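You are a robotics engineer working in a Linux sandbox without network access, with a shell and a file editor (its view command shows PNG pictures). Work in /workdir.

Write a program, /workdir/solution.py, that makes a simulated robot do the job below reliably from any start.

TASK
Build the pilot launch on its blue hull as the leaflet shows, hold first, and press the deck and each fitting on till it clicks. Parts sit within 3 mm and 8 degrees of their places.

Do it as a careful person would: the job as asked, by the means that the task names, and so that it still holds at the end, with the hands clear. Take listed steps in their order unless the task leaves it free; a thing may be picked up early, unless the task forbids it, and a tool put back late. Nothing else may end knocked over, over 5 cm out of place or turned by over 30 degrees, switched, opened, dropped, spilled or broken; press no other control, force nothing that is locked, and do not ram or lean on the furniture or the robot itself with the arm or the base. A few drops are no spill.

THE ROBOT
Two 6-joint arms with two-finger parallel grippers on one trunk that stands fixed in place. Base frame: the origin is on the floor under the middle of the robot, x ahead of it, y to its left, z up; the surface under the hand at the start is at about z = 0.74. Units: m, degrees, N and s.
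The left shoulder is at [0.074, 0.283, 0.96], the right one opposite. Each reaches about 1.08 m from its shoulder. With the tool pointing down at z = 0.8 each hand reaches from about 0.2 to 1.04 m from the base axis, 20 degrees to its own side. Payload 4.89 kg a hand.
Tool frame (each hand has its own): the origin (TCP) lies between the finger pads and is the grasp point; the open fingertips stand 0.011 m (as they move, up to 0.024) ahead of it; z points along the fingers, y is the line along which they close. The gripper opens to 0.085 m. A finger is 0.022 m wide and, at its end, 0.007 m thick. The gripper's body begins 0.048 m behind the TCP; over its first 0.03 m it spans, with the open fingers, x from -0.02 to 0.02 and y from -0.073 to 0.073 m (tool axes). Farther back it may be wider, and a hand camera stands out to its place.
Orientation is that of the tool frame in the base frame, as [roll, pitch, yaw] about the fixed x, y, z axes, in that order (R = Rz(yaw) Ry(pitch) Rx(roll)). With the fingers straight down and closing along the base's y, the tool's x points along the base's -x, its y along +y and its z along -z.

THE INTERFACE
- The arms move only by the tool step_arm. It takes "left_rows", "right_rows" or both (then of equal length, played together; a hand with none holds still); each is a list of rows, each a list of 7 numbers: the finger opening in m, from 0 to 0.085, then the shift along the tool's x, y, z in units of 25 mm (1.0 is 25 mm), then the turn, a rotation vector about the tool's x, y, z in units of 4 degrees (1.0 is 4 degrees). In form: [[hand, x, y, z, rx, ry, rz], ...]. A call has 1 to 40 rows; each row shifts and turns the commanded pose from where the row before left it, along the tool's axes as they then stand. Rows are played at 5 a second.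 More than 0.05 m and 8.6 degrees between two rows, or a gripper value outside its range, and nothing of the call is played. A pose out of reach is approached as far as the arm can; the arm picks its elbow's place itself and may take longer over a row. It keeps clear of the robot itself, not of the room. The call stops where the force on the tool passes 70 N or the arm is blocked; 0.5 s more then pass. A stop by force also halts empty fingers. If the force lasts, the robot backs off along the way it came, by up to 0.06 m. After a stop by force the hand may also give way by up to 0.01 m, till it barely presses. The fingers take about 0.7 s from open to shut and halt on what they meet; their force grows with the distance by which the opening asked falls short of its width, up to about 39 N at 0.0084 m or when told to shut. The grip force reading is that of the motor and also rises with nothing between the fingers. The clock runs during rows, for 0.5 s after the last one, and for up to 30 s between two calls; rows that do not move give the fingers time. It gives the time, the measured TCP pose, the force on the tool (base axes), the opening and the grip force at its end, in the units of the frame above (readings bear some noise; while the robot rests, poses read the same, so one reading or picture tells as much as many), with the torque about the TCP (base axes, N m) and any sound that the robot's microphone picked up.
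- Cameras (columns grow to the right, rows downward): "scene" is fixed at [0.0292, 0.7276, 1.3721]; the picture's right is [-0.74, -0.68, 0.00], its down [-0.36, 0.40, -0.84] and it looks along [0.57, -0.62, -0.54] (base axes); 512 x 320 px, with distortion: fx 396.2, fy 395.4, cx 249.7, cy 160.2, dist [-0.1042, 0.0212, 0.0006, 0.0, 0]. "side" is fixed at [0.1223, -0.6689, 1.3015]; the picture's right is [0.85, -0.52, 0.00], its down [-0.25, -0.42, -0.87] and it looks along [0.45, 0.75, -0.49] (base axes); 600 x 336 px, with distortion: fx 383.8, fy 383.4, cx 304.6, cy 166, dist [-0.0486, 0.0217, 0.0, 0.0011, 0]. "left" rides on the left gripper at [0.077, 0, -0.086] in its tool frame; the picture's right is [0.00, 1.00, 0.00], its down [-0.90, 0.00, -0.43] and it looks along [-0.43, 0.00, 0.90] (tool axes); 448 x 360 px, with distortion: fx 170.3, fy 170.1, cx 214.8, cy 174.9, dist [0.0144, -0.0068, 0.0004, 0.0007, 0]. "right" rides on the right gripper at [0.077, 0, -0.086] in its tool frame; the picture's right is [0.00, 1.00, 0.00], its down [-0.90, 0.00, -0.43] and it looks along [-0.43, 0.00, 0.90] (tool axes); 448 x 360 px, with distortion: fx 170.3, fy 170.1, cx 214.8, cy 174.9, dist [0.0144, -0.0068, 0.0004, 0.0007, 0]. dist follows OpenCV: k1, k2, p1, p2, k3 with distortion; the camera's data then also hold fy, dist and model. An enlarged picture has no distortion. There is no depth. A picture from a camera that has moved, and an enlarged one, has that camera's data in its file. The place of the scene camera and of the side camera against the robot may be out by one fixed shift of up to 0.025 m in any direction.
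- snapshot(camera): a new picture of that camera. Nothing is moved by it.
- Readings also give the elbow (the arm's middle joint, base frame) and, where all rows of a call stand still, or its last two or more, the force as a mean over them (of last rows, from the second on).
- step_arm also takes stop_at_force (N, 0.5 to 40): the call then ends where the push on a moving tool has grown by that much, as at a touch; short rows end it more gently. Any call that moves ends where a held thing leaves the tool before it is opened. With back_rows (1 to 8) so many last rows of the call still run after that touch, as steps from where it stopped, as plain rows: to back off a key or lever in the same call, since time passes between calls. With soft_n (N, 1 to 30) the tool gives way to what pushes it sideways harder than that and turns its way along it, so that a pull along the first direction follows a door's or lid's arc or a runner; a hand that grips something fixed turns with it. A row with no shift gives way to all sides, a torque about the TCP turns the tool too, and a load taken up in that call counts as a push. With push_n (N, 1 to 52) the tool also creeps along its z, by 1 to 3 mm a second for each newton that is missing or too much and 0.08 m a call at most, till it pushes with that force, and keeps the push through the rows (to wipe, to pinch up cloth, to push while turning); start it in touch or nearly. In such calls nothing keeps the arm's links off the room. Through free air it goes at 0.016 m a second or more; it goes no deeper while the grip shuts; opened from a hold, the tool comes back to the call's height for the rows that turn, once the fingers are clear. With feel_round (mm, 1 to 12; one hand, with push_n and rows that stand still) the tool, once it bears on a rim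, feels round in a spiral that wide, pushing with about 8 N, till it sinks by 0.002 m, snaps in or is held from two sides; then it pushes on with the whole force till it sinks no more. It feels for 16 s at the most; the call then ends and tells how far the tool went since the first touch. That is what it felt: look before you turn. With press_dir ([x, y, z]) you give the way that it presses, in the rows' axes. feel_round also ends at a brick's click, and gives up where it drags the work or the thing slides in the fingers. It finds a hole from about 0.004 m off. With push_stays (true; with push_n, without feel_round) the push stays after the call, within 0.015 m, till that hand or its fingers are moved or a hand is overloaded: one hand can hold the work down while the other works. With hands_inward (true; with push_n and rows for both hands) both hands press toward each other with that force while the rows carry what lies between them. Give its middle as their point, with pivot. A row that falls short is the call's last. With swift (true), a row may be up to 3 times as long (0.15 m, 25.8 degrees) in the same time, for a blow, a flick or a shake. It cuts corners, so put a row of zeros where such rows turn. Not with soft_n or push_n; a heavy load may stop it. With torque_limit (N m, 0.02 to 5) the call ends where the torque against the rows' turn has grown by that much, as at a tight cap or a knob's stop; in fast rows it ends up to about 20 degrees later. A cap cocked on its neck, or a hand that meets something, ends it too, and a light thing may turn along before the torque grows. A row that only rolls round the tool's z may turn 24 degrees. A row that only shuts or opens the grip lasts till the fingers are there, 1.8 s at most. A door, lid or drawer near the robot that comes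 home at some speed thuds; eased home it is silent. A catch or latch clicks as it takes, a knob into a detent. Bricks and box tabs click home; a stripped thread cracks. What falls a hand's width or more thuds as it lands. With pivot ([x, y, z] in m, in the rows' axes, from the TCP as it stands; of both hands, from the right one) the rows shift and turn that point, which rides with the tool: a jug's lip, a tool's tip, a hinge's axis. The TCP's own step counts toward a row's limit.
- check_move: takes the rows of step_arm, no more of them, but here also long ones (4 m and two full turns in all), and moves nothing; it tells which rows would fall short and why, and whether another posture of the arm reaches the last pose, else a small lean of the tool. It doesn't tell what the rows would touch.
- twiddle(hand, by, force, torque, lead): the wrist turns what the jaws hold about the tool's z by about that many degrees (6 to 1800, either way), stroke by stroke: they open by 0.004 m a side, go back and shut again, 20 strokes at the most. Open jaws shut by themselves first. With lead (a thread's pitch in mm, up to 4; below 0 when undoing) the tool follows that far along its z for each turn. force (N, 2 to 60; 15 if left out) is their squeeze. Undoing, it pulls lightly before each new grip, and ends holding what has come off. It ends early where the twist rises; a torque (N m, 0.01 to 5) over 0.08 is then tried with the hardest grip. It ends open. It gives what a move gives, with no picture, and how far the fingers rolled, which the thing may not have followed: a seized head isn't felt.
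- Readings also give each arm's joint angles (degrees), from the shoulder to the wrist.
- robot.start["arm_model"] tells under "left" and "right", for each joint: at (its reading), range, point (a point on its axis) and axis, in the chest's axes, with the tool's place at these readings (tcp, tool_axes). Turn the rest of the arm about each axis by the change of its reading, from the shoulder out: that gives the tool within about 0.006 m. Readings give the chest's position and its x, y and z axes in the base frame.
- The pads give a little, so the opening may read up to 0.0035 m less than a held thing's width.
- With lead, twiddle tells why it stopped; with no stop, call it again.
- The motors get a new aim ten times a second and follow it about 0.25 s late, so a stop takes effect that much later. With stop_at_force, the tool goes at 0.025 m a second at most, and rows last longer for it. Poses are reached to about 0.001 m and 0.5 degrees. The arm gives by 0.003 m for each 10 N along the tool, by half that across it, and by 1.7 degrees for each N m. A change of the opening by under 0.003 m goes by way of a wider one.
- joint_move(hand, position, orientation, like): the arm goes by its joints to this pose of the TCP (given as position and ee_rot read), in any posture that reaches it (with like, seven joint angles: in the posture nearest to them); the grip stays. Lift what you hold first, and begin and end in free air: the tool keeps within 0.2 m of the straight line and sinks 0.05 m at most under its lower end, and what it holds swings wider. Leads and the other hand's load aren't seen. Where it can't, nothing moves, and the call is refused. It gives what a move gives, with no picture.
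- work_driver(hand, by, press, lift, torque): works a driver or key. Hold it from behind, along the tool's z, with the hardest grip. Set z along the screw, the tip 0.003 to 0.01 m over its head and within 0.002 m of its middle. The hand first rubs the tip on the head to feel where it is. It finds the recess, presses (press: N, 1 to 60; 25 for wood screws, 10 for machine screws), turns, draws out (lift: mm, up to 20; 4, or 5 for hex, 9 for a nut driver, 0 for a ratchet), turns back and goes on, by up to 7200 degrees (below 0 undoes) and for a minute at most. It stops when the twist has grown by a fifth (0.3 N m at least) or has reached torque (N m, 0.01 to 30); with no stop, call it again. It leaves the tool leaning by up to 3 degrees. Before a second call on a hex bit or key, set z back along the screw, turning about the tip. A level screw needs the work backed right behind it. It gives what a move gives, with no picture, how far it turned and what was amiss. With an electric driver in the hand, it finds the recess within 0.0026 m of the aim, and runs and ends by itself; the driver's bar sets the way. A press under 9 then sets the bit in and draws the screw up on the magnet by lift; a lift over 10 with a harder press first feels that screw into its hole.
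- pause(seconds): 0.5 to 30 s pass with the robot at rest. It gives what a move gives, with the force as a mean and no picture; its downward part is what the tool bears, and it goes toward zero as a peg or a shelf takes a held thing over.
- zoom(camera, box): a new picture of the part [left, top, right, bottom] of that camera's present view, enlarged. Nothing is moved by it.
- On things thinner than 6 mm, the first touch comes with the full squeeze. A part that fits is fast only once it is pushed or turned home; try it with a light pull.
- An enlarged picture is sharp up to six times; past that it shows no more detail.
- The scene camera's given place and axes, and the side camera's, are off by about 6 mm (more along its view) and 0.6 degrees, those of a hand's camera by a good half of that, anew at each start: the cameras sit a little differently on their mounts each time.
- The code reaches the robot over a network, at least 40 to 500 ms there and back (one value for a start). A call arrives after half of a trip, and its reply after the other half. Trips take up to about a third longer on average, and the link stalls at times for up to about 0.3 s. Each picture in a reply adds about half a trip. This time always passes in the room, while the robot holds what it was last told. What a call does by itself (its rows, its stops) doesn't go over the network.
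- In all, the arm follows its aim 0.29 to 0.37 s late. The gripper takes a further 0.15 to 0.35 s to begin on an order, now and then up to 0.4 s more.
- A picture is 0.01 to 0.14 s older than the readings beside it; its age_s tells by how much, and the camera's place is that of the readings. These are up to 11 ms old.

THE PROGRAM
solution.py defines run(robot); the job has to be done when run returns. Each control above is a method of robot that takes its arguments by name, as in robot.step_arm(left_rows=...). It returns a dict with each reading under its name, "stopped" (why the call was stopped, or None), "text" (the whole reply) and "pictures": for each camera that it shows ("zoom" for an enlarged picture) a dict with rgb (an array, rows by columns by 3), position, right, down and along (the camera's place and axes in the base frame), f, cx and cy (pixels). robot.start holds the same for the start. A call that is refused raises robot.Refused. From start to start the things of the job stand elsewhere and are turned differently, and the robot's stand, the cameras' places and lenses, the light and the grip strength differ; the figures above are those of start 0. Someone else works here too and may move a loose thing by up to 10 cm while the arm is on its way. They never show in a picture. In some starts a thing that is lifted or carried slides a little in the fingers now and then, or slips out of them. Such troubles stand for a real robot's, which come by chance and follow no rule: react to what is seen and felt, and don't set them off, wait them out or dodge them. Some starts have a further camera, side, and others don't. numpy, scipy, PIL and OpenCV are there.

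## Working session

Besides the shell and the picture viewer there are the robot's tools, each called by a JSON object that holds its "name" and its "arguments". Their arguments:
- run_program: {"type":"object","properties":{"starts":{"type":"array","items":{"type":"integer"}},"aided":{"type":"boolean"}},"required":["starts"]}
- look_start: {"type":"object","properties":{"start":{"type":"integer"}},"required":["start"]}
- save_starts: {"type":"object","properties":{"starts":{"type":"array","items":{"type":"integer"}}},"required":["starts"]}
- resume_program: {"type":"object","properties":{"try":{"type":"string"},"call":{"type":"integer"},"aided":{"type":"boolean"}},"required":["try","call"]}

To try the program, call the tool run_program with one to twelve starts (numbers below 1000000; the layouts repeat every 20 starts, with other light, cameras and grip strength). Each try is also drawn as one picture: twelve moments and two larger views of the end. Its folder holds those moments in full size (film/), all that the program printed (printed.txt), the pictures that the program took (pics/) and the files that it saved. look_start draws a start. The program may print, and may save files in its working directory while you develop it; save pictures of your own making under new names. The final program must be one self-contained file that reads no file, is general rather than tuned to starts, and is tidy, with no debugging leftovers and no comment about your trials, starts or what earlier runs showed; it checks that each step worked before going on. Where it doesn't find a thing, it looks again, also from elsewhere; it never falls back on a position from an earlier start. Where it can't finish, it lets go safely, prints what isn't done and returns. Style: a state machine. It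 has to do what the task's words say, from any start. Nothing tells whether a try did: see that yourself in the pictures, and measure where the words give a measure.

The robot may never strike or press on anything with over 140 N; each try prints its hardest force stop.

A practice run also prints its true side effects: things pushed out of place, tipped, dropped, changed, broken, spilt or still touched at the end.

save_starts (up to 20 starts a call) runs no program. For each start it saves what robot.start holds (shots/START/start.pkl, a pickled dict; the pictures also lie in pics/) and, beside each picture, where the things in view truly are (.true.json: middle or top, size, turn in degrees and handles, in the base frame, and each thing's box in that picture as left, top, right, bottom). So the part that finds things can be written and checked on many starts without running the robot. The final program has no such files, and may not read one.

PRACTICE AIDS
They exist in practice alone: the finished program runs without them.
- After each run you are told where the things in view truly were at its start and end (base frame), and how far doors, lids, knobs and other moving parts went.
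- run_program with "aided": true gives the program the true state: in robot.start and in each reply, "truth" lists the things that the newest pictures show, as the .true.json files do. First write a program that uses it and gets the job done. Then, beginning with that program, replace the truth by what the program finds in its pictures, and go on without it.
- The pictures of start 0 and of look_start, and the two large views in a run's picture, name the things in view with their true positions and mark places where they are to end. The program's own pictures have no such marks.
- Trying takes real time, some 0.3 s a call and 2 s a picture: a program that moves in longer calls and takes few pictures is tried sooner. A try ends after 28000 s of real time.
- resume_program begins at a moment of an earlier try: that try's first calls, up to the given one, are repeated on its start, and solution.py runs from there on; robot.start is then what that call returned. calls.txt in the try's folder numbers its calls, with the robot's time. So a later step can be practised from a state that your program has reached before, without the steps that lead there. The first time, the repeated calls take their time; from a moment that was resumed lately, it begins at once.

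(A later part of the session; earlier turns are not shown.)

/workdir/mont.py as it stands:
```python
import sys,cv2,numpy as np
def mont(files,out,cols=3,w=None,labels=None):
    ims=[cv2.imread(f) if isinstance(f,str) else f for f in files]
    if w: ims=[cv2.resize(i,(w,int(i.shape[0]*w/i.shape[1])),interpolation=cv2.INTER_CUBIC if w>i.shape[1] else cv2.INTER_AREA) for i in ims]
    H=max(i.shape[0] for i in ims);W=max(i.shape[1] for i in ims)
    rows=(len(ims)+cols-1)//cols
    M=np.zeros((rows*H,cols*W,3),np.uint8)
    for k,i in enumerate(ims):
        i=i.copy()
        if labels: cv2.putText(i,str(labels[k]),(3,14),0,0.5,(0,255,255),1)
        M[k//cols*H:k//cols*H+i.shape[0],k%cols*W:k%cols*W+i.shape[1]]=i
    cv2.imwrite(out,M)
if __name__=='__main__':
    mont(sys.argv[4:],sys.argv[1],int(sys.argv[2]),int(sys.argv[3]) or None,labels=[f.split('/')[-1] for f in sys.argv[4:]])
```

```bash
cd /workdir && cat src/j_room.py src/k_plan.py
```

```text
# ---------------------------------------------------------------- room to move

LEAFLET = Shape([Solid([(x, y, z) for x, z in ((-2, 0), (182, 265), (190, 265), (190, 0)) for y in (-222, 222)],
                       "white")], spacing=3)


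def spot_leaflet(pictures, hull):
    """Pose of the leaflet from its lower edge on the table behind the hull, or None."""
    cell = 0.004
    xs, ys = hull[0, 3] + np.arange(0, 0.4, cell), hull[1, 3] + np.arange(-0.5, 0.5, cell)
    grid = np.stack([*np.meshgrid(xs, ys, indexing="ij"), np.full((len(xs), len(ys)), TABLE)], -1)
    covered, seen = np.zeros((2, len(xs), len(ys)), np.float32)
    for colours in pictures:
        pixels = colours.view.project(grid).astype(np.float32)
        covered += cv2.remap((1 - 2 * colours.tone("wood")) * colours.open, pixels, None, cv2.INTER_LINEAR)
        seen += cv2.remap(colours.open.astype(np.float32), pixels, None, cv2.INTER_LINEAR)
    covered /= np.maximum(seen, 1)
    patch = np.stack(np.meshgrid(np.arange(-26, 27) * cell, np.arange(-68, 69) * cell, indexing="ij"), -1)
    best, found = 0.3, None
    for yaw in range(-20, 21):
        x, y = np.moveaxis(patch @ turn([0, 0, yaw])[:2, :2], -1, 0)
        edge = (abs(x) < 0.016) * (abs(y) < 0.26) * np.where((x > 0) & (abs(y) < 0.22), 1, -1)
        match = cv2.filter2D(covered, -1, (edge / abs(edge).sum()).astype(np.float32), borderType=cv2.BORDER_CONSTANT)
        i, j = np.unravel_index(match.argmax(), match.shape)
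        if match[i, j] > best:
            best, found = match[i, j], pose(grid[i, j], yaw=yaw)
    return found


@lru_cache(maxsize=None)
def cloud(shape):
    """Points all over a shape; the hull's hold is left open."""
    points = np.vstack([shape.skin, shape.edges[:, :3]])
    if shape is HULL:
        points = points[(np.abs(points[:, :2]) > (0.097, 0.041)).any(1)]
    return points


@lru_cache(maxsize=20)
def hand_cloud(gap_mm):
    points = np.vstack([part for solid in gripper_shape(gap_mm).solids
                        for part in (solid.edge_samples(3 * MM)[:, :3], solid.skin_samples(6 * MM)[0])])
    return points[(points[:, 2] > -0.13) | (np.arange(len(points)) % 5 == 0)]


class Relief:
    """The heights of all that stands on the table, widened by a few margins."""
    CELL, CORNER, SIZE = 0.002, np.array([0.1, -0.9]), np.array([650, 900])
    MARGINS = (1, 2, 4, 7)

    def __init__(self, bodies):
        points = np.vstack([carry(frame, cloud(shape)) for shape, frame in bodies])
        heights = np.full(self.SIZE, TABLE, np.float32)
        np.maximum.at(heights, self.cells(points), points[:, 2])
        self.layers = [cv2.dilate(heights, cv2.getStructuringElement(cv2.MORPH_ELLIPSE, (2 * margin + 1,) * 2))
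                       for margin in self.MARGINS]

    def cells(self, points):
        return tuple(((points[:, :2] - self.CORNER) / self.CELL).astype(int).clip(0, self.SIZE - 1).T)

    def headroom(self, points):
        """How far these points are above everything, for each of the margins."""
        cells = self.cells(points)
        return np.array([(points[:, 2] - layer[cells]).min() for layer in self.layers])

    def safe_height(self, arm, tool, load):
        """The least height of this tool pose at which the hand, its load and the forearm pass over everything."""
        hand = hand_cloud(round(max(arm.gap, arm.opening) / MM))
        points = np.vstack([carry(tool, hand), carry(tool, load), arm.forearm(tool)])
        return tool[2, 3] - (points[:, 2] - self.layers[-1][self.cells(points)]).min() + 0.018

    def raised(self, arm, tool, load):
        return shifted(tool, UP * max(0, self.safe_height(arm, tool, load) - tool[2, 3]))

    def route(self, arm, target, load, stride):
        """Poses that rise, cross over everything as low as is safe and come down on the target; None if none do."""
        routes = []
        for pull in (0, 0.12, 0.24):
            crossing = [arm.aim, *arm.path([target], stride)]
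            if pull:
                halfway = crossing[len(crossing) // 2]
                inward = unit((arm.rest[:3, 3] - halfway[:3, 3]) * (1, 1, 0))
                crossing = [arm.aim, *arm.path([shifted(halfway, pull * inward), target], stride)]
            need = np.array([max(self.safe_height(arm, tool, load), tool[2, 3]) for tool in crossing])
            rows_off = np.abs(np.subtract.outer(*[np.arange(len(need))] * 2))
            heights = (need - 0.02 * (rows_off - 1).clip(0)).max(1)
            crossing = [shifted(tool, UP * (height - tool[2, 3])) for tool, height in zip(crossing, heights)]
            if min(arm.slack(tool) for tool in crossing[1:]) > 0:
                routes.append((heights.max() + pull / 3, crossing))
                if heights.max() < max(heights[0], heights[-1], TABLE + 0.2) + 0.03:
                    break
        if not routes:
            return None
        crossing = min(routes, key=lambda route: route[0])[1]
        return [*arm.leg(arm.aim, crossing[0], stride), *crossing, crossing[-1], *arm.leg(crossing[-1], target, stride)]


# ---------------------------------------------------------------- choosing arm and grip

PICK_PLAY, RELEASE_PLAY = 0.010, 0.007
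NO_LOAD = np.zeros((0, 3))


@dataclass(eq=False)
class Plan:
    """Which arm takes a thing, the tool's pose in the thing's frame, and where the thing goes."""
    arm: Arm
    thing: Thing
    grip: Grip
    hold: np.ndarray
    goal: np.ndarray
    cost: float
    final: bool = True


def hold_of(grip, yaw, lean):
    """Tool pose in a part's frame, with the lowest corner of the fingertips at the grip's lower limit."""
    middle = (grip.low + grip.high) / 2
    beyond = (middle - grip.low - 11 * abs(np.sin(np.radians(lean)))) / np.cos(np.radians(lean))
    return tool_at((grip.x * MM, 0, middle * MM), yaw, lean) @ pose((0, 0, beyond * MM - fingertip(grip.width * MM)))


def alike(kind):
    """The turns about its own upright after which a part looks the same."""
    return [pose(yaw=yaw) for yaw in range(0, 360, kind.period or 15)]


def lookout(tool):
    """The pose from which the camera checks a place before the fingers go down to it."""
    return shifted(tool @ pose((0, 0, -0.05)), 0.025 * UP)


def awkwardness(arm, tool, gap, relief):
    """What speaks against this tool pose: little reach, little room, a wrist far round; infinite if it can't be."""
    slack = min(arm.slack(tool), arm.slack(lookout(tool)))
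    if slack < 0.006:
        return np.inf
    points = np.vstack([carry(tool, hand_cloud(round(gap / MM))), arm.forearm(tool)])
    room = (np.inf, 4, 2, 0.7, 0)[np.sum(relief.headroom(points) > 0.7 * MM)]
    across = max(0, -arm.side * tool[1, 3])
    return room + 80 * max(0, 0.04 - slack) + (arm.roll(tool) / 150) ** 2 + 3 * across


def pick_cost(arm, tool, grip, relief):
    cost = awkwardness(arm, tool, grip.width * MM + PICK_PLAY, relief)
    if cost < np.inf:
        foot = np.append(tool[:2, 3], TABLE + 0.005)
        sight = np.linspace(foot, carry(lookout(tool), CAMERA[:3, 3]), 40)
        distance, angle = apart(arm.tool, lookout(tool))
        cost += 3 * np.sum(relief.headroom(sight)[[0, 2]] < 0) + 0.5 * (distance > 0.03 or angle > 10)
    return cost


def best_plan(arms, thing, goals, relief, leans):
    """The least awkward way for one arm to take the thing and put it at one of the goals, or None."""
    kind, best = thing.kind, None
    for lean in leans:
        for arm in arms:
            for number, grip in enumerate(kind.grips):
                for yaw in (grip.angle, grip.angle + 180)[:1 + (kind.period == 360)]:
                    cost = (lean / 16) ** 2 + abs(lean) / 12 + 1.5 * (number > 0)
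                    if best and cost >= best.cost:
                        continue
                    hold = hold_of(grip, yaw, lean)
                    picks = [(pick_cost(arm, thing.frame @ spin @ hold, grip, relief), spin) for spin in alike(kind)]
                    extra, spin = min(picks, key=lambda pick: pick[0])
                    cost += extra
                    if cost >= (best.cost if best else np.inf):
                        continue
                    gap = grip.width * MM + RELEASE_PLAY
                    extra, goal = min(((awkwardness(arm, goal @ hold, gap, relief), goal) for goal in goals),
                                      key=lambda place: place[0])
                    if cost + extra < (best.cost if best else np.inf):
                        best = Plan(arm, thing, grip, spin @ hold, goal @ inverse(spin), cost + extra)
    return best


def plan_fitting(arms, thing, seat, relief):
    return best_plan(arms, thing, [seat @ spin for spin in alike(thing.kind)], relief, (0, 10, -10, 20, -20))


def free_spots(shape, relief, table, near):
    """Places within the known stretch of table, the roomiest and nearest first."""
    planes = ConvexHull(table).equations
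    low, high = table.min(0), table.max(0)
    spots = np.mgrid[low[0]:high[0]:0.015, low[1]:high[1]:0.015, TABLE:TABLE + 1].reshape(3, -1).T
    spots = spots[(spots[:, :2] @ planes[:, :2].T + planes[:, 2]).max(1) < -0.015]
    room = ndimage.distance_transform_edt(relief.layers[1] < TABLE + MM)[relief.cells(spots)] * Relief.CELL
    cost = np.linalg.norm(spots[:, :2] - near, axis=1) - 8 * np.minimum(room, shape.radius + 0.05)
    return spots[np.argsort(cost)]


def plan_relay(arms, thing, relief, table):
    """A way to stand the thing on a free spot that both arms reach well, or None."""
    shape = thing.kind.shape
    for spot in free_spots(shape, relief, table, arms[0].base[:2] * (1, 0) + (0.45, 0))[:60:10]:
        goals = [pose(spot, yaw=yaw) for yaw in range(0, 360, 30)]
        goals = [goal for goal in goals if relief.headroom(carry(goal, cloud(shape)))[-1] > -MM]
        plan = goals and best_plan(arms, thing, goals, relief, (0, 10, -10, 20, -20, 30, -30, 40, -40))
        if plan:
            plan.final = False
            return plan
    return None
```

```bash
cd /workdir && cat src/z_main.py; cat dev/log.py; cat summ.py lib.py
```

```text
# ---------------------------------------------------------------- the job

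STATIONS = [(0.14, 0.12), (-0.15, 0.12), (-0.15, 0.36), (0.14, 0.36)]
TRIES_PER_PART = 10


class Builder:
    """The state machine. Each state is a method that does one step, checks it and returns the next state."""

    def __init__(self, robot):
        self.robot = robot
        self.arms = [Arm(robot, hand) for hand in HANDS]
        self.hull = self.leaflet = self.table = self.plan = None
        self.places = [(kind, pose(np.array(seat) * MM)) for kind in KIT for seat in sorted(kind.seats)]
        self.loose, self.fitted = [], []
        self.tries = 0
        self.trouble = None

    def run(self):
        state = self.find_hull
        while state:
            try:
                state = state()
            except self.robot.Refused as refusal:
                self.trouble = f"a call was refused ({refusal})"
                state = None if state == self.finish else self.finish

    # What is known of the table

    def fixtures(self):
        return [(shape, frame) for shape, frame in ((HULL, self.hull), (LEAFLET, self.leaflet)) if frame is not None]

    def bodies(self, without=None):
        things = [thing for thing in self.loose + self.fitted if thing is not without]
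        return self.fixtures() + [(thing.kind.shape, thing.frame) for thing in things]

    def bodies_near(self, thing):
        """What may stand between the thing and a camera close over it."""
        return [(shape, frame) for shape, frame in self.bodies(thing)
                if np.linalg.norm(carry(frame, shape.middle) - thing.middle)
                < shape.radius + thing.kind.shape.radius + 0.03]

    def load(self):
        return carry(inverse(self.plan.hold), cloud(self.plan.thing.kind.shape))

    # Moves that several states share

    def travel(self, arm, target, load=NO_LOAD):
        """Takes the hand over everything to the target, or to a safe height above it."""
        for other in self.arms:
            if other is not arm and apart(other.tool, other.rest)[0] > 0.03:
                self.park(other)
        relief = Relief(self.bodies())
        route = relief.route(arm, relief.raised(arm, target, load), load, 0.025 if len(load) else 0.04)
        return route is not None and arm.follow(route)

    def park(self, arm):
        route = Relief(self.bodies()).route(arm, arm.rest, NO_LOAD, 0.04) if self.hull is not None else None
        arm.follow(route or arm.path([arm.rest], 0.04))

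    def tiles(self, arm, middle):
        """The colours of four overlapping pictures of the table round this point."""
        for x in (-0.075, 0.075):
            for y in (-0.06, 0.06):
                yield arm.look(middle + (x, y, 0) + box_corners((-0.11, -0.09, 0), (0.11, 0.09, 0)), self.fixtures())

    def give_up(self, trouble):
        self.trouble = trouble
        return self.finish

    # States

    def find_hull(self):
        views = [View(self.robot.start["pictures"][arm.hand], arm.tool, arm.mount, [(gripper(arm.gap), arm.tool)])
                 for arm in self.arms]
        self.hull = spot_hull(views)
        return self.calibrate if self.hull is not None else self.give_up("the hull wasn't found")

    def calibrate(self):
        albums, tiles, wides = [], [], []
        self.park(self.arms[1])
        for arm in self.arms:
            album, mirror = [], np.array([1, arm.side, 1])
            for offset, yaw, lean in HULL_LOOKS:
                arm.move(stance(arm, self.hull[:3, 3] + mirror * offset, arm.side * yaw, lean))
                album += [arm.look(carry(self.hull, end)) for end in HULL_ENDS]
            for station in STATIONS:
                middle = self.hull[:3, 3] + mirror * (*station, 0)
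                arm.move(stance(arm, middle + mirror * (0, -0.04, 0.40), 90 * arm.side))
                album.append(arm.look(middle + box_corners((-0.19, -0.16, 0), (0.19, 0.16, 0))))
                tiles += [(arm, view) for view in self.tiles(arm, middle)]
            wides += [(arm, view) for view in album[-len(STATIONS):]]
            arm.tint = wood_tint(album[-len(STATIONS):])
            albums.append(album)
            arm.move(arm.rest)
        self.hull, mounts, met = calibrate(albums, self.hull)
        for arm, mount in zip(self.arms, mounts):
            arm.mount = mount
        for arm, view in wides + tiles:
            view.frame, view.screens = view.tool @ CAMERA @ arm.mount, [view.screens[0], (HULL, self.hull)]
        self.leaflet = spot_leaflet([Colours(view, arm.tint) for arm, view in wides], self.hull)
        candidates = []
        for arm, view in tiles:
            view.screens[1:] = self.fixtures()
            colours = Colours(view, arm.tint)
            candidates += [thing for kind in KIT for thing in colours.candidates(kind, TABLE)]
        self.loose = sort_out(candidates, [kind for kind, _ in self.places])
        self.table = np.array([self.hull[:2, 3], *[thing.middle[:2] for thing in self.loose]])
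        return self.choose

    def choose(self):
        if not self.places:
            return self.finish
        kind = self.places[0][0]
        self.tries += 1
        if self.tries > TRIES_PER_PART:
            return self.give_up(f"the {kind.name} wouldn't go in place")
        things = [thing for thing in self.loose if thing.kind is kind]
        if not things:
            return self.give_up(f"the {kind.name} wasn't found")
        self.plan = self.plan_for(min(things, key=lambda thing: carry(inverse(self.hull), thing.middle)[0]))
        return self.approach if self.plan else self.give_up(f"the {kind.name} is out of reach")

    def plan_for(self, thing):
        relief = Relief(self.bodies(thing))
        return (plan_fitting(self.arms, thing, self.hull @ self.places[0][1], relief)
                or plan_relay(self.arms, thing, relief, self.table))

    def approach(self):
        arm, thing = self.plan.arm, self.plan.thing
        arm.opening = self.plan.grip.width * MM + PICK_PLAY
        if not self.travel(arm, lookout(thing.frame @ self.plan.hold)):
            return self.choose
        view = arm.look(surroundings(thing.kind.shape, thing.frame, 0.015), self.bodies_near(thing))
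        seen = pinpoint(view, arm.tint, thing)
        self.loose.remove(thing)
        if seen.likeness < 0.35:
            self.missing = thing
            return self.search
        self.loose.append(seen)
        before, self.plan = thing.frame @ self.plan.hold, self.plan_for(seen)
        if not self.plan or self.plan.arm is not arm:
            return self.choose
        distance, angle = apart(before, seen.frame @ self.plan.hold)
        return self.grasp if distance < 0.012 and angle < 16 else self.choose

    def search(self):
        arm, lost = self.plan.arm, self.missing
        middle = np.append(lost.middle[:2], TABLE)
        arm.opening = OPEN
        self.travel(arm, stance(arm, middle + (-0.04, 0, 0.40), 0))
        candidates = [thing for view in self.tiles(arm, middle)
                      for thing in Colours(view, arm.tint).candidates(lost.kind, TABLE)
                      if not any(overlap(thing, other) for other in self.loose)]
        self.loose += sort_out(candidates, [lost.kind])
        return self.choose

    def grasp(self):
        plan = self.plan
        arm, thing, width = plan.arm, plan.thing, plan.grip.width * MM
        pick = thing.frame @ plan.hold
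        above = shifted(pick, UP * (thing.kind.shape.high[2] + 0.004))
        arm.opening = width + PICK_PLAY
        if not (arm.move(above, 0.02) and arm.settle(above, MM) and arm.feel_down(pick[2, 3], 0.005, 5)
                and arm.settle(pick)):
            arm.move(shifted(arm.aim, 0.05 * UP), 0.02)
            return self.choose
        view = arm.look(surroundings(thing.kind.shape, thing.frame, 0.006))
        thing.frame, _ = fit_standing(view, thing.kind, thing.frame)
        arm.set_fingers(0)
        if abs(arm.gap - width) > 0.004:
            arm.set_fingers(width + PICK_PLAY)
            return self.choose
        self.loose.remove(thing)
        plan.hold = shifted(plan.hold, plan.hold[:3, 0] * (inverse(thing.frame @ plan.hold) @ arm.tool)[0, 3])
        return self.carry_over

    def carry_over(self):
        plan = self.plan
        arm, kind = plan.arm, plan.thing.kind
        self.travel(arm, plan.goal @ plan.hold, self.load())
        if arm.gap < 0.6 * plan.grip.width * MM:
            self.missing = Thing(kind, arm.tool @ inverse(plan.hold))
            return self.search
        frame = arm.tool @ inverse(plan.hold)
        view = arm.look(surroundings(kind.shape, frame, 0.008))
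        frame, _ = fit_held(view, kind, frame)
        return self.insert if plan.final else self.set_down

    def set_down(self):
        plan = self.plan
        arm, goal = plan.arm, plan.goal @ plan.hold
        arm.move(shifted(goal, 0.01 * UP), 0.015)
        arm.settle(shifted(goal, 0.01 * UP), MM)
        arm.feel_down(goal[2, 3] - 0.003, MM, 2)
        self.let_go()
        self.loose.append(Thing(plan.thing.kind, plan.goal))
        return self.choose

    def let_go(self):
        arm = self.plan.arm
        arm.play([shifted(arm.aim, UP * max(0, arm.force[2] - 1) / 2300)])
        arm.set_fingers(self.plan.grip.width * MM + RELEASE_PLAY)
        arm.move(shifted(arm.aim, UP * (self.plan.thing.kind.shape.high[2] + 0.02)), 0.012)

    def insert(self):
        plan = self.plan
        arm, kind, goal = plan.arm, plan.thing.kind, plan.goal @ plan.hold
        arm.settle(shifted(goal, UP * (arm.tool[2, 3] - goal[2, 3])), MM)
        arm.feel_down(goal[2, 3] + 0.010, 0.005, 5)
        arm.settle(shifted(goal, 0.010 * UP))
        arm.sounds.clear()
        arm.feel_down(goal[2, 3] - 0.004, MM, 8 if kind.clicks else 3)

        def home():
            return arm.heard("snap", "click") if kind.clicks else arm.tool[2, 3] - goal[2, 3] < 0.002

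        if not home() and kind.clicks:
            arm.press(18)
        if not home():
            arm.press(25 if kind.clicks else 8, feel_round=3)
        if not home():
            self.tries += 2
            arm.move(shifted(goal, 0.03 * UP), 0.005)
            if self.tries > TRIES_PER_PART:
                return self.give_up(f"the {kind.name} wouldn't go in place")
            return self.carry_over
        self.let_go()
        return self.inspect

    def inspect(self):
        plan = self.plan
        arm, kind = plan.arm, plan.thing.kind
        thing = Thing(kind, plan.goal)
        self.fitted.append(thing)
        yaw = tilt_and_yaw(arm.tool)[1]
        self.travel(arm, stance(arm, thing.middle + turn([0, 0, yaw]) @ (-0.035, 0, 0.18), yaw))
        view = arm.look(surroundings(kind.shape, plan.goal, 0.01))
        fit_standing(view, kind, plan.goal)
        self.places.pop(0)
        self.tries = 0
        return self.choose

    def finish(self):
        for arm in self.arms:
            self.park(arm)
        if self.places:
            print(f"Not done, as {self.trouble}:", ", ".join(kind.name for kind, _ in self.places))
        else:
            print("The pilot launch is built.")


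def run(robot):
    Builder(robot).run()


import pickle as _pickle, traceback as _tb, time as _time
_T=[0.0]
_ev=open('events.txt','w')
def _say(*a):
    _ev.write(' '.join(str(x) for x in a)+'\n');_ev.flush()
def _r(v,n=1):return '['+' '.join('%.*f'%(n,x) for x in v)+']'
class _Logged:
    def __init__(s,robot):
        s._r=robot;s.start=robot.start;s.Refused=robot.Refused;s.n=0
        s._f=open('log.pkl','wb');_pickle.dump(('start',{},dict(robot.start)),s._f)
    def __getattr__(s,name):
        def call(**kw):
            s.n+=1
            try:r=getattr(s._r,name)(**kw)
            except s._r.Refused as e:
                _pickle.dump((name,kw,('refused',str(e))),s._f);s._f.flush();print('REFUSED',name,e);raise
            d=dict(r)
            if name!='zoom':d.pop('pictures',None)
            _pickle.dump((name,kw,d),s._f);s._f.flush();_T[0]=r.get('time_s',_T[0])
            if name=='step_arm':
                h='left' if 'left_rows' in kw else 'right';o={k:v for k,v in kw.items() if not k.endswith('rows') and k!='press_dir'}
                x=[l[:110] for l in r['text'].split('\n') if not l.startswith(('left_','right_','chest','time_s',h+' joints'))]
                if o or x:_say('     #%d'%s.n,h[0],len(kw[h+'_rows']),o,_r(np.array(r[h+'_position'])*1e3),'F',_r(r.get(h+'_mean force') or r[h+'_contact_force']),'gap %.1f'%(r[h+'_finger_gap']*1e3),*x)
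            return r
        return call
_fits=open('fits.pkl','wb');_B=[None,'']
def _wrap_fit(name):
    f=globals()[name]
    def g(view,kind,frame,*a,**k):
        out=f(view,kind,frame,*a,**k);d=inverse(view.tool)@out[0]@inverse(frame)@view.tool
        m=carry(frame,kind.shape.middle);dm=(carry(out[0],kind.shape.middle)-m)@view.tool[:3,:3]
        _say('    ',name,kind.name,'d',_r(dm*1e3,2),_r(turn_of(d[:3,:3])),'met %.2f'%out[1])
        _pickle.dump(dict(state=_B[1],fn=name,kind=kind.name,frame=frame,out=out,n=_B[0].robot.n,tool=view.tool,cam=view.frame,gap=_B[0].plan.arm.gap,tint=_B[0].plan.arm.tint,hand=_B[0].plan.arm.hand),_fits);_fits.flush()
        return out
    globals()[name]=g
for _n in('fit_standing','fit_held'):_wrap_fit(_n)
_pin=pinpoint
def pinpoint(view,tint,thing,*a,**k):
    out=_pin(view,tint,thing,*a,**k);_say('     pinpoint like %.2f'%out.likeness,'moved %.1f mm %.0f deg'%(apart(thing.frame,out.frame)[0]*1e3,apart(thing.frame,out.frame)[1]));return out
_cal=calibrate
def calibrate(*a):
    out=_cal(*a);_say('     hull',_r(out[0][:3,3],4),'%.2f'%yaw_of(out[0]),'met %.2f'%out[2]);return out
def _wrap_state(name):
    f=getattr(Builder,name)
    def g(self):
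        _B[:]=self,name;p=self.plan;t=''
        if name=='approach':
            T=p.thing.frame@p.hold;t='%s %s at %s like %.2f cost %.1f lean %.0f grip %d/%d final %s'%(p.thing.kind.name,p.arm.hand,_r(p.thing.middle,3),p.thing.likeness,p.cost,np.linalg.norm(tilt_and_yaw(T)[0]),p.grip.angle,p.grip.x,p.final)
        if name in('insert','set_down'):t='goal '+_r((p.goal@p.hold)[:3,3]*1e3)
        _say('%.0fs #%d'%(_T[0],self.robot.n),name,t);return f(self)
    setattr(Builder,name,g)
import re as _re
for _n,_f in list(vars(Builder).items()):
    if callable(_f) and _f.__code__.co_argcount==1 and _n not in('run','fixtures','load','let_go','holding','missing_kinds','seat'):_wrap_state(_n)
_run=run
def run(robot):
    try:_run(_Logged(robot))
    except Exception:print(_tb.format_exc());_say(_tb.format_exc())
    print('sim %.0f s, cpu %.0f s'%(_T[0],_time.process_time()))
import pickle,sys,re,numpy as np
def calls(d):
    f=open(d+'/log.pkl','rb');out=[]
    while True:
        try:out.append(pickle.load(f))
        except Exception:return out
if __name__=='__main__':
  for d in sys.argv[1:]:
    L=calls(d);print('==',d);line='';goal=None
    for l in open(d+'/events.txt'):
        l=l.rstrip()
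        m=re.match(r'(\d+)s #(\d+) (\w+) ?(.*)',l)
        if m:
            st=m[3]
            if st=='approach':
                print(line);a=re.match(r'(.*) (left|right) at .* cost (\S+) lean (\S+) grip (\S+) final (\S+)',m[4]);line='#%s %s %s%s%s%s'%(m[2],a[1][:9],a[2][0],' L'+a[4] if a[4]!='0' else '',' g'+a[5] if a[5]!='0/0' else '','' if a[6]=='True' else ' RELAY');goal=None
            elif st=='insert':goal=np.array(re.findall(r'-?[\d.]+',m[4]),float);line+=' |'
            elif st not in('choose','grasp','carry_over','inspect','calibrate','find_hull'):line+=' <%s>'%st
        elif 'pinpoint' in l:line+=' pin'+l.split()[2]
        elif 'fit_held' in l:line+=' held'+re.sub(r'.* d ','',l).replace('met ','')
        elif 'fit_standing' in l and st in('grasp','inspect'):line+=' '+st[0]+l.split()[-1]
        elif l.startswith('     #'):
            n=int(l.split()[0][1:]);name,kw,r=L[n];h='left' if 'left_rows' in kw else 'right'
            heard=re.findall(r'heard: (.*)',r['text']);force=r.get(h+'_mean force') or r[h+'_contact_force']
            stop=r['stopped'] or ''
            if 'push_n' in kw or stop or heard:
                dz=' %s'%np.round(np.array(r[h+'_position'])*1e3-goal,1) if goal is not None else ''
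                line+=' {%s%s%s%s}'%('feel' if 'feel_round' in kw else 'push' if 'push_n' in kw else 'touch' if 'changed by' in stop else stop[:90],dz,' F%.0f'%force[2] if force[2]>3 else '',' '+','.join(heard).upper() if heard else '')
        elif not l.startswith('     fit_'):line+=' '+l.strip()
    print(line)
import glob,pickle,sys,os
_here=os.path.dirname(os.path.abspath(__file__))
exec(compile(''.join(open(f).read() for f in sorted(glob.glob(_here+'/src/[a-y]_*.py'))),'SRC','exec'))
np.set_printoptions(precision=4,suppress=True,linewidth=160)
from mont import mont
def draw(view,items,scale=2,crop=None):
    im=cv2.resize(np.ascontiguousarray(view.rgb[:,:,::-1]),None,fx=scale,fy=scale,interpolation=cv2.INTER_CUBIC)
    allp=[]
    for shape,frame in items:
        _,px,_,_=view.outline(shape,frame)
        for p in px:
            q=(p+.5)*scale-.5;cv2.circle(im,(int(round(q[0])),int(round(q[1]))),1 if scale>1 else 0,(255,0,255),-1);allp.append(q)
    if crop and allp:
        c=((np.min(allp,0)+np.max(allp,0))/2).astype(int)
        im=cv2.getRectSubPix(im,(crop,crop),(float(c[0]),float(c[1])))
    return im
def dataset(start):
    f=sorted(glob.glob(f'{_here}/runs/01[012]_start{start}/data.pkl'))[-1]
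    cal=pickle.load(open(_here+'/cal2.pkl','rb')) if os.path.exists(_here+'/cal2.pkl') else {}
    hull,out=pickle.load(open(f,'rb'));V=[]
    for tag,h,pic,tool,gap in out:
        v=View(pic,tool,cal[start][1][HANDS.index(h)] if start in cal else np.eye(4),[(gripper(gap),tool)]);v.tag=tag;v.hand=h;V.append(v)
    return (cal[start][0] if start in cal else hull),V
def bgr(v):return np.ascontiguousarray(v.rgb[:,:,::-1])

import json
NAMES={'steering servo':'servo','launch motor':'motor','launch battery':'battery','trim weight':'trim weight','main deck':'deck','deck bollard':'bollard','towing post':'towing post','anchor winch':'winch','launch cabin':'cabin','life raft':'life raft','mushroom vent':'vent','smoke stack':'smoke stack','wheelhouse':'wheelhouse','wheelhouse roof':'roof'}
K={k.name:k for k in KIT}
STARTS=(0,2,5,6,7,10,13,15,17,19)
def truth(s):
    T={}
    for f in glob.glob(f'{_here}/shots/{s%20}/pics/*.true.json'):
        for t in json.load(open(f))['things']:
            if t['name'] in NAMES:
                k=K[NAMES[t['name']]];F=pose((*t['centre'][:2],TABLE),yaw=t['yaw'])
                T[k.name,tuple(t['centre'])]=(k,F@pose((-k.shape.middle[0],0,0)))
    return list(T.values())

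def stream(f):
    f=open(f,'rb');out=[]
    while True:
        try:out.append(pickle.load(f))
        except Exception:return out
def fits(d,keep=lambda e:True):
    L=stream(d+'/log.pkl');out=[]
    for e in stream(d+'/fits.pkl'):
        if not keep(e):continue
        v=View(L[e['n']][2]['pictures']['zoom'],e['tool'],np.eye(4),[(gripper(e['gap']),e['tool'])]);v.frame=e['cam'];e['view']=v;e['k']=K[e['kind']];e['run']=d[5:];out.append(e)
    return out
```

```bash
cd /workdir && python3 summ.py runs/012_start0 runs/012_start15 runs/014_start15 runs/014_start20 | cut -c1-700; cat dev/probe.py; ls runs/012_start0 runs/012_start0/film; cat t1.py mont.py
```

```text
== runs/012_start0
 hull [0.6100 0.0949 0.7398] -90.18 met 0.85
#81 trim weig l pin0.63 g0.84 held[-1.79 -0.03 2.63] [0.2 1.2 -0.5] 0.86 | {touch [ 0.  -0.1  0. ]} i0.60
#100 battery l pin0.61 g0.53 held[-0.41 0.19 0.24] [-0.1 2.2 -0.2] 0.71 | {touch [0.2 0.2 0.5]} i0.64
#125 motor l pin0.63 g0.53 held[-2.32 0.32 2.37] [-0.2 -2.1 -0.0] 0.60 | {touch [ 0.2 -0.1  0.1]} i0.53
#143 servo l L10 pin0.87 g0.88 held[-0.53 0.21 0.22] [-0.2 0.1 -0.0] 0.87 | {touch [ 0.3 -0.5  3.2]} {feel [-2.   0.5 -0.2] F7} i0.89
#164 deck l g90/-40 pin0.68 g0.72 held[-0.51 -0.15 1.98] [-0.1 -4.2 -0.2] 0.27 | {touch [-0.3  0.6  5.5] SNAP} i0.61
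#181 bollard l pin0.73 g0.65 held[0.64 0.07 -0.50] [-0.1 0.6 -0.0] 0.61 | {touch [0.1 0.5 0.2] SNAP} i0.54
#201 bollard l pin0.72 g0.67 held[0.44 0.11 -0.76] [0.0 0.2 0.0] 0.61 | {touch [0.2 0.3 0.1] SNAP} i0.51
#219 bollard l pin0.65 g0.63 held[0.67 0.18 -1.00] [-0.2 0.7 0.0] 0.66 | {touch [-0.3 -0.1  0. ] SNAP} i0.57
#239 bollard l pin0.78 g0.64 held[0.21 0.12 -0.48] [0.1 0.5 -0.0] 0.67 | {touch [-0.4 -0.2  0.1] SNAP} i0.49
#259 winch r pin0.66 g0.83 held[-0.78 -0.35 3.99] [-0.4 -1.2 0.0] 0.77 | {touch [-0.4  0.6  2.8] SNAP} i0.62
#280 towing po r pin0.70 g0.64 held[-0.38 -0.21 0.58] [-0.1 0.4 0.0] 0.61 | {touch [-0.8  0.3  0.1] SNAP} i0.89
#302 life raft l g90/0 RELAY pin0.65 g0.82 held[-0.28 0.18 0.13] [-0.1 0.4 -0.0] 0.77 <set_down> {touch}
#319 life raft l pin0.63 g0.83 {stopped in row 15 (left hand): the held thing left the tool; the commanded pose is now the} <search>
#333 life raft l pin0.64 g0.84 held[-0.09 0.22 -0.09] [0.4 1.1 0.0] 0.83 | {touch [-0.6  0.  -0.1] SNAP, POP} i0.92
#354 cabin l L10 g0/22 pin0.61 g0.65 held[-0.33 -0.04 0.40] [-0.0 0.2 0.3] 0.76 | {touch [-0.5 -0.   0.4] SNAP, SNAP} { [-0.2 -0.6  0.5] POP} i0.78
#378 smoke sta r pin0.66 g0.91 held[0.33 -0.19 -0.44] [0.0 -0.6 -0.0] 0.76 | {touch [-0.4  0.1  0.6] SNAP, SNAP} i0.88
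#396 vent r L10 pin0.85 g0.72 held[-0.20 -0.13 0.77] [-0.3 0.1 -0.0] 0.79 | {touch [-0.1  0.3  0.7] SNAP, POP} i0.83
#417 wheelhous r pin0.59 g0.73 held[-0.34 -0.24 0.18] [-0.3 -0.1 0.1] 0.66 | { [-0.2  0.2  0.2] F6 SNAP} i0.69
#436 roof r pin0.79 g0.63 held[-0.79 -0.25 0.87] [-0.1 -1.1 0.1] 0.60 | {touch [0.1 0.  0.1]} {push [ 0.5  0.4 -0.4] F15 POP, POP} {feel [ 0.4 -0.8 -0.5] F9} { [-1.1 -0.3 26.6] SNAP} held[-0.46 -0.26 1.92] [0.0 -0.2 0.1] 0.61 | {touch [-0.2  0.6  1.5] POP, SNAP} i0.64
#462 radar dom r pin0.78 g0.92 held[0.42 -0.19 -0.13] [0.1 1.3 -0.0] 0.85 | {touch [0.3 0.8 0.8] SNAP} i0.85
#481 mast r pin0.66 g0.64 held[-0.61 -0.21 0.53] [0.3 0.3 0.0] 0.67 | {touch [-0.1  0.7  0. ] SNAP} i0.77 <finish>
== runs/012_start15
 hull [0.6100 0.0449 0.7404] -89.96 met 0.86
#81 trim weig l pin0.67 g0.22 held[2.98 0.04 0.70] [-0.1 1.0 0.0] 0.92 | {touch [ 0.7 -0.3  5.7]} {feel [-1.3 -2.4  0.2] F7} i0.74
#104 battery l pin0.70 g0.58 held[-0.90 0.08 0.35] [-0.1 1.6 -0.3] 0.71 | {touch [0.4 0.  4.4]} {feel [ 1.4 -0.6  0.1] F7} i0.59
#129 motor l pin0.57 g0.56 held[-0.04 0.35 1.06] [-0.2 0.9 -0.0] 0.70 | {touch [-0.2 -0.8  3.9]} {feel [ 0.4 -2.5  0.3] F7} i0.57
#154 servo l pin0.77 g0.05
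#162 servo l pin0.02 <search>
#169 servo l pin0.62 g0.91 held[0.26 -0.03 0.01] [0.2 -0.2 0.0] 0.81 | {touch [0.2 0.9 6.3]} {feel [-0.2 -2.4  0. ] F7} i0.92
#190 deck l g90/-40 pin0.63 g0.67 held[0.43 -0.01 -0.86] [-0.1 0.2 0.3] 0.70 | {touch [-0.3 -1.1 -0.9] SNAP} i0.68
#214 bollard l pin0.72 g0.66 held[1.01 0.14 -1.52] [-0.1 0.6 0.0] 0.64 | {touch [ 1.1 -0.8 -0.7] SNAP} i0.61
#243 bollard l pin0.68 g0.63 held[1.27 0.05 -1.33] [-0.1 0.5 0.0] 0.70 | {touch [ 0.8 -1.  -0.3] SNAP} i0.64
#265 bollard l L10 pin0.89 g0.59 held[0.89 -0.03 -0.99] [0.2 0.6 0.0] 0.54 | {touch [ 0.5 -0.9  0. ] SNAP} i0.60
#292 bollard l L10 pin0.83 g0.60 held[0.61 0.10 -1.43] [-0.6 0.0 -0.0] 0.53 | {touch [-0.1 -0.2 -0.4] SNAP} i0.57
#319 winch r pin0.60 g0.76 held[-0.39 0.01 0.08] [0.0 -0.6 -0.2] 0.75 | { [-0.3 -0.  -0.7] F7 SNAP} i0.59
#342 towing po r pin0.62 g0.66 held[-0.13 -0.08 -1.10] [-0.1 -0.5 -0.0] 0.55 | { [ 0.  -0.2 -1.2] F7 SNAP} i0.90
#368 life raft l pin0.56 g0.92 held[0.08 0.00 -0.25] [-0.1 1.0 -0.0] 0.85 | {touch [-0.3 -0.3 -0.6] SNAP, POP} i0.94
#397 cabin r pin0.75 g0.70 held[0.28 -0.03 -0.48] [0.2 -0.3 0.0] 0.69 | {touch [-0.3 -0.5 -0.3] SNAP, SNAP} i0.85
#426 smoke sta r pin0.63 g0.85 held[0.65 0.01 -1.51] [0.2 -0.9 0.0] 0.78 | {touch [ 0.1  0.4 -0.9] SNAP, POP} i0.89
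#447 vent r pin0.80 g0.79 held[-0.13 0.00 -0.42] [-0.2 -0.3 -0.0] 0.73 | { [ 0.1 -0.1 -0.6] F6 SNAP} i0.82
#475 wheelhous r pin0.61 g0.74 held[0.35 -0.06 -0.59] [-0.0 -0.0 -0.1] 0.70 | {touch [-0.6 -0.7 -0.5] SNAP} i0.73
#498 roof r pin0.84 g0.62 held[-0.68 -0.03 1.15] [0.1 -1.2 0.2] 0.61 | {touch [-0.2  0.   0.1] SNAP, POP, POP} i0.60
#520 radar dom r pin0.78 g0.89 held[0.57 -0.01 -0.65] [0.0 1.0 0.0] 0.87 | {touch [-0.3  0.9  0.4] SNAP, SNAP, SNAP} i0.85
#545 mast r pin0.71 g0.70 held[-0.14 -0.06 0.23] [0.2 0.6 -0.0] 0.67 | {touch [-0.7  1.  -0.5] SNAP, POP} i0.78 <finish>
== runs/014_start15
 hull [0.6100 0.0451 0.7398] -89.92 met 0.83
#81 deck l g90/-40 pin0.64 g0.79 held[-0.24 0.10 0.90] [-0.1 -0.0 -0.1] 0.69 | { [-1.1 -0.1  1.1] SNAP} i0.67
#135 life raft l pin0.57 g0.92 held[-0.08 0.22 0.07] [-0.1 1.1 0.3] 0.85 | {touch [-0.4 -0.2  4.1]} { [-0.4 -0.3 -0.1] SNAP} { [-0.3 -0.2 -0.3] F9 POP} i0.92
#188 cabin r pin0.76 g0.67 held[-0.00 0.17 0.11] [0.1 -0.5 0.1] 0.70 | { [-0.2 -0.3  0.4] SNAP, SNAP} { [ 0.  -0.1  0.3] F13 POP} i0.84
#241 wheelhous r pin0.60 g0.76 held[0.04 0.12 0.07] [-0.2 -0.3 0.0] 0.71 | { [-0.6 -0.5  0.7] SNAP} { [-0.3 -0.3  0.6] F5 POP, SNAP} { [-0.1 -0.3  0.4] F11 POP} { [ 0.1 -0.6  0.5] F7 SNAP} i0.74
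#295 roof r pin0.84 g0.64 held[-0.82 0.16 0.78] [0.1 -1.6 0.1] 0.61 | {touch [0.  0.6 4.6]} { [-0.4  0.3  0.2] SNAP} { [ 0.1  0.2 -0.1] F13 POP} { [-0.3  0.2 -0. ] F11 POP, SNAP} i0.62 <finish>
== runs/014_start20
 hull [0.6100 0.0949 0.7400] -90.08 met 0.83
#81 deck l g90/-40 pin0.69 g0.73 held[-0.20 0.09 -0.20] [0.1 -0.0 0.5] 0.63 | {touch [-0.3  0.1  4.7]} { [-0.8  0.3  0.1] F3 SNAP} i0.55
#150 life raft l g90/0 RELAY pin0.66 g0.80 held[-0.18 0.13 0.66] [-0.1 0.3 -0.3] 0.70 <set_down> {touch}
#165 life raft l pin0.64 g0.87 held[0.13 0.21 -0.43] [0.3 1.3 0.0] 0.83 | {touch [ 0.3 -0.4  3.2]} { [ 0.1 -0.3 -0.3] SNAP} { [ 0.2 -0.3 -0.4] F10 POP} i0.91
#228 cabin l L10 g0/22 pin0.59 g0.61 held[0.01 0.22 1.55] [-0.3 1.4 -0.2] 0.53 | { [-0.2 -0.7  9.9] SNAP} {touch [-0.1  0.4  5.1]} { [-0.1 -0.4  1.3] F10 SNAP} { [-0.1 -0.2  0.9] F18 POP} i0.79
#290 wheelhous r pin0.61 g0.76 held[0.25 -0.04 -0.51] [0.3 0.0 0.1] 0.80 | {touch [-0.5  0.5  4.1]} { [-0.4  0.2 -0.2] SNAP, POP} { [-0.2  0.5 -0.2] SNAP} { [ 0.   0.6 -0.4] F11 POP} { [ 0.3  0.6 -0.4] F17 SNAP} { [ 0.2  0.6 -0.4] F18 POP} { [ 0.3  0.8 -0.4] F23 SNAP} { [ 0.3  0.8 -0.4] F21 POP} { [ 0.   0.6 -0.3] F5 SNAP} i0.67
#359 roof r pin0.84 g0.60 held[-0.96 -0.07 0.87] [-0.1 -1.3 0.1] 0.62 | { [-0.1  0.4  0.4] SNAP} { [-0.1  0.6  0.2] F4 POP, SNAP} { [ 0.2  0.7 -0.1] F10 POP, POP} { [ 0.1  1.  -0.1] F22 SNAP} { [ 0.2  1.  -0.2] F22 POP} { [ 0.3  1.1 -0.1] F17 SNAP} { [ 0.1  0.9 -0.2] F14 POP} { [-0.1  0.9 -0.1] F11 SNAP} i0.62 <finish>


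_keep=('deck','life raft','cabin','wheelhouse','roof')
_init=Builder.__init__
_choose=Builder.choose
def _ch(self):
    self.places=[p for p in self.places if p[0].name in _keep];return _choose(self)
Builder.choose=_ch
def _insert(self):
    plan=self.plan;arm,kind,goal=plan.arm,plan.thing.kind,plan.goal@plan.hold
    arm.settle(shifted(goal,UP*(arm.tool[2,3]-goal[2,3])),MM);arm.feel_down(goal[2,3]+0.010,0.005,5);arm.settle(shifted(goal,0.010*UP))
    arm.feel_down(goal[2,3]+0.002,MM,2)
    top={610:26,}.get(round(self.hull[0,3]*1000),14) if self.hull[1,3]>0.07 else 14
    o=[]
    def step(mm):
        arm.sounds.clear();t=shifted(arm.aim,-mm*MM*UP);arm.play([t]*3)
        o.append('%.1f:%.0f%s'%((arm.tool[2,3]-goal[2,3])*1e3,arm.force[2],''.join(arm.sounds).replace('heard: ','=').upper()));return arm.force[2]
    for k in range(22):
        if step(.8)>top:break
    o.append('UP')
    for k in range(16):
        if step(-1.3)<-7 or arm.tool[2,3]-goal[2,3]>.003:break
    o.append('DN')
    for k in range(10):
        if step(1.3)>7:break
    o.append('UP')
    for k in range(6):
        if step(-1.3)<2.5:break
    arm.sounds.clear();self.let_go();o.append('letgo '+''.join(arm.sounds))
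    print(kind.name,' '.join(o))
    return self.inspect
Builder.insert=_insert
runs/012_start0:
calls.txt
events.txt
film
film.png
fits.pkl
log.pkl
pics
printed.txt
solution.py

runs/012_start0/film:
00_0s.png
01_36s.png
02_62s.png
03_104s.png
04_156s.png
05_202s.png
06_279s.png
07_349s.png
08_483s.png
09_674s.png
10_750s.png
11_846s.png
from lib import *
import time
RUNS=['runs/012_start0','runs/012_start15','runs/012_start7','runs/014_start15','runs/014_start20']
S={};rng=np.random.default_rng(0);t0=time.time()
for d in RUNS:
    E=fits(d,lambda e:e['state'] in('approach','grasp'));E=[e for i,e in enumerate(E) if i==0 or e['n']!=E[i-1]['n']]
    for e in E:
        k,v=e['k'],e['view'];F=e['out'][0];m=fit_standing(v,k,F,.006)
        bad=0
        for i in range(2):
            G=turned_about(shifted(m.frame,np.append(rng.uniform(-4,4,2),0)*MM),carry(m.frame,k.shape.middle),UP*np.degrees(rng.uniform(-4,4)*MM/k.shape.radius))
            bad+=apart(fit_standing(v,k,G,.006).frame,m.frame)[0]>.0005
        C=Colours(v,e['tint']);lk=lambda F:C.likeness(k.shape,F[:3,:3],carry(F,[k.shape.middle]),0)[0]
        o='%s%.2f/%.2f'%('!'*bad,m.met,lk(m.frame))
        if k.period==360:
            f=fit_standing(v,k,turned_about(m.frame,carry(m.frame,k.shape.solids[0].corners.mean(0)),180*UP),.002);o+='(%.0f %.2f)'%(m.support-f.support,lk(m.frame)-lk(f.frame))
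        S.setdefault((k.name,e['state']),[]).append(o)
for k,o in S.items():print(*k,*o)
print(time.time()-t0)
import sys,cv2,numpy as np
def mont(files,out,cols=3,w=None,labels=None):
    ims=[cv2.imread(f) if isinstance(f,str) else f for f in files]
    if w: ims=[cv2.resize(i,(w,int(i.shape[0]*w/i.shape[1])),interpolation=cv2.INTER_CUBIC if w>i.shape[1] else cv2.INTER_AREA) for i in ims]
    H=max(i.shape[0] for i in ims);W=max(i.shape[1] for i in ims)
    rows=(len(ims)+cols-1)//cols
    M=np.zeros((rows*H,cols*W,3),np.uint8)
    for k,i in enumerate(ims):
        i=i.copy()
        if labels: cv2.putText(i,str(labels[k]),(3,14),0,0.5,(0,255,255),1)
        M[k//cols*H:k//cols*H+i.shape[0],k%cols*W:k%cols*W+i.shape[1]]=i
    cv2.imwrite(out,M)
if __name__=='__main__':
    mont(sys.argv[4:],sys.argv[1],int(sys.argv[2]),int(sys.argv[3]) or None,labels=[f.split('/')[-1] for f in sys.argv[4:]])
```

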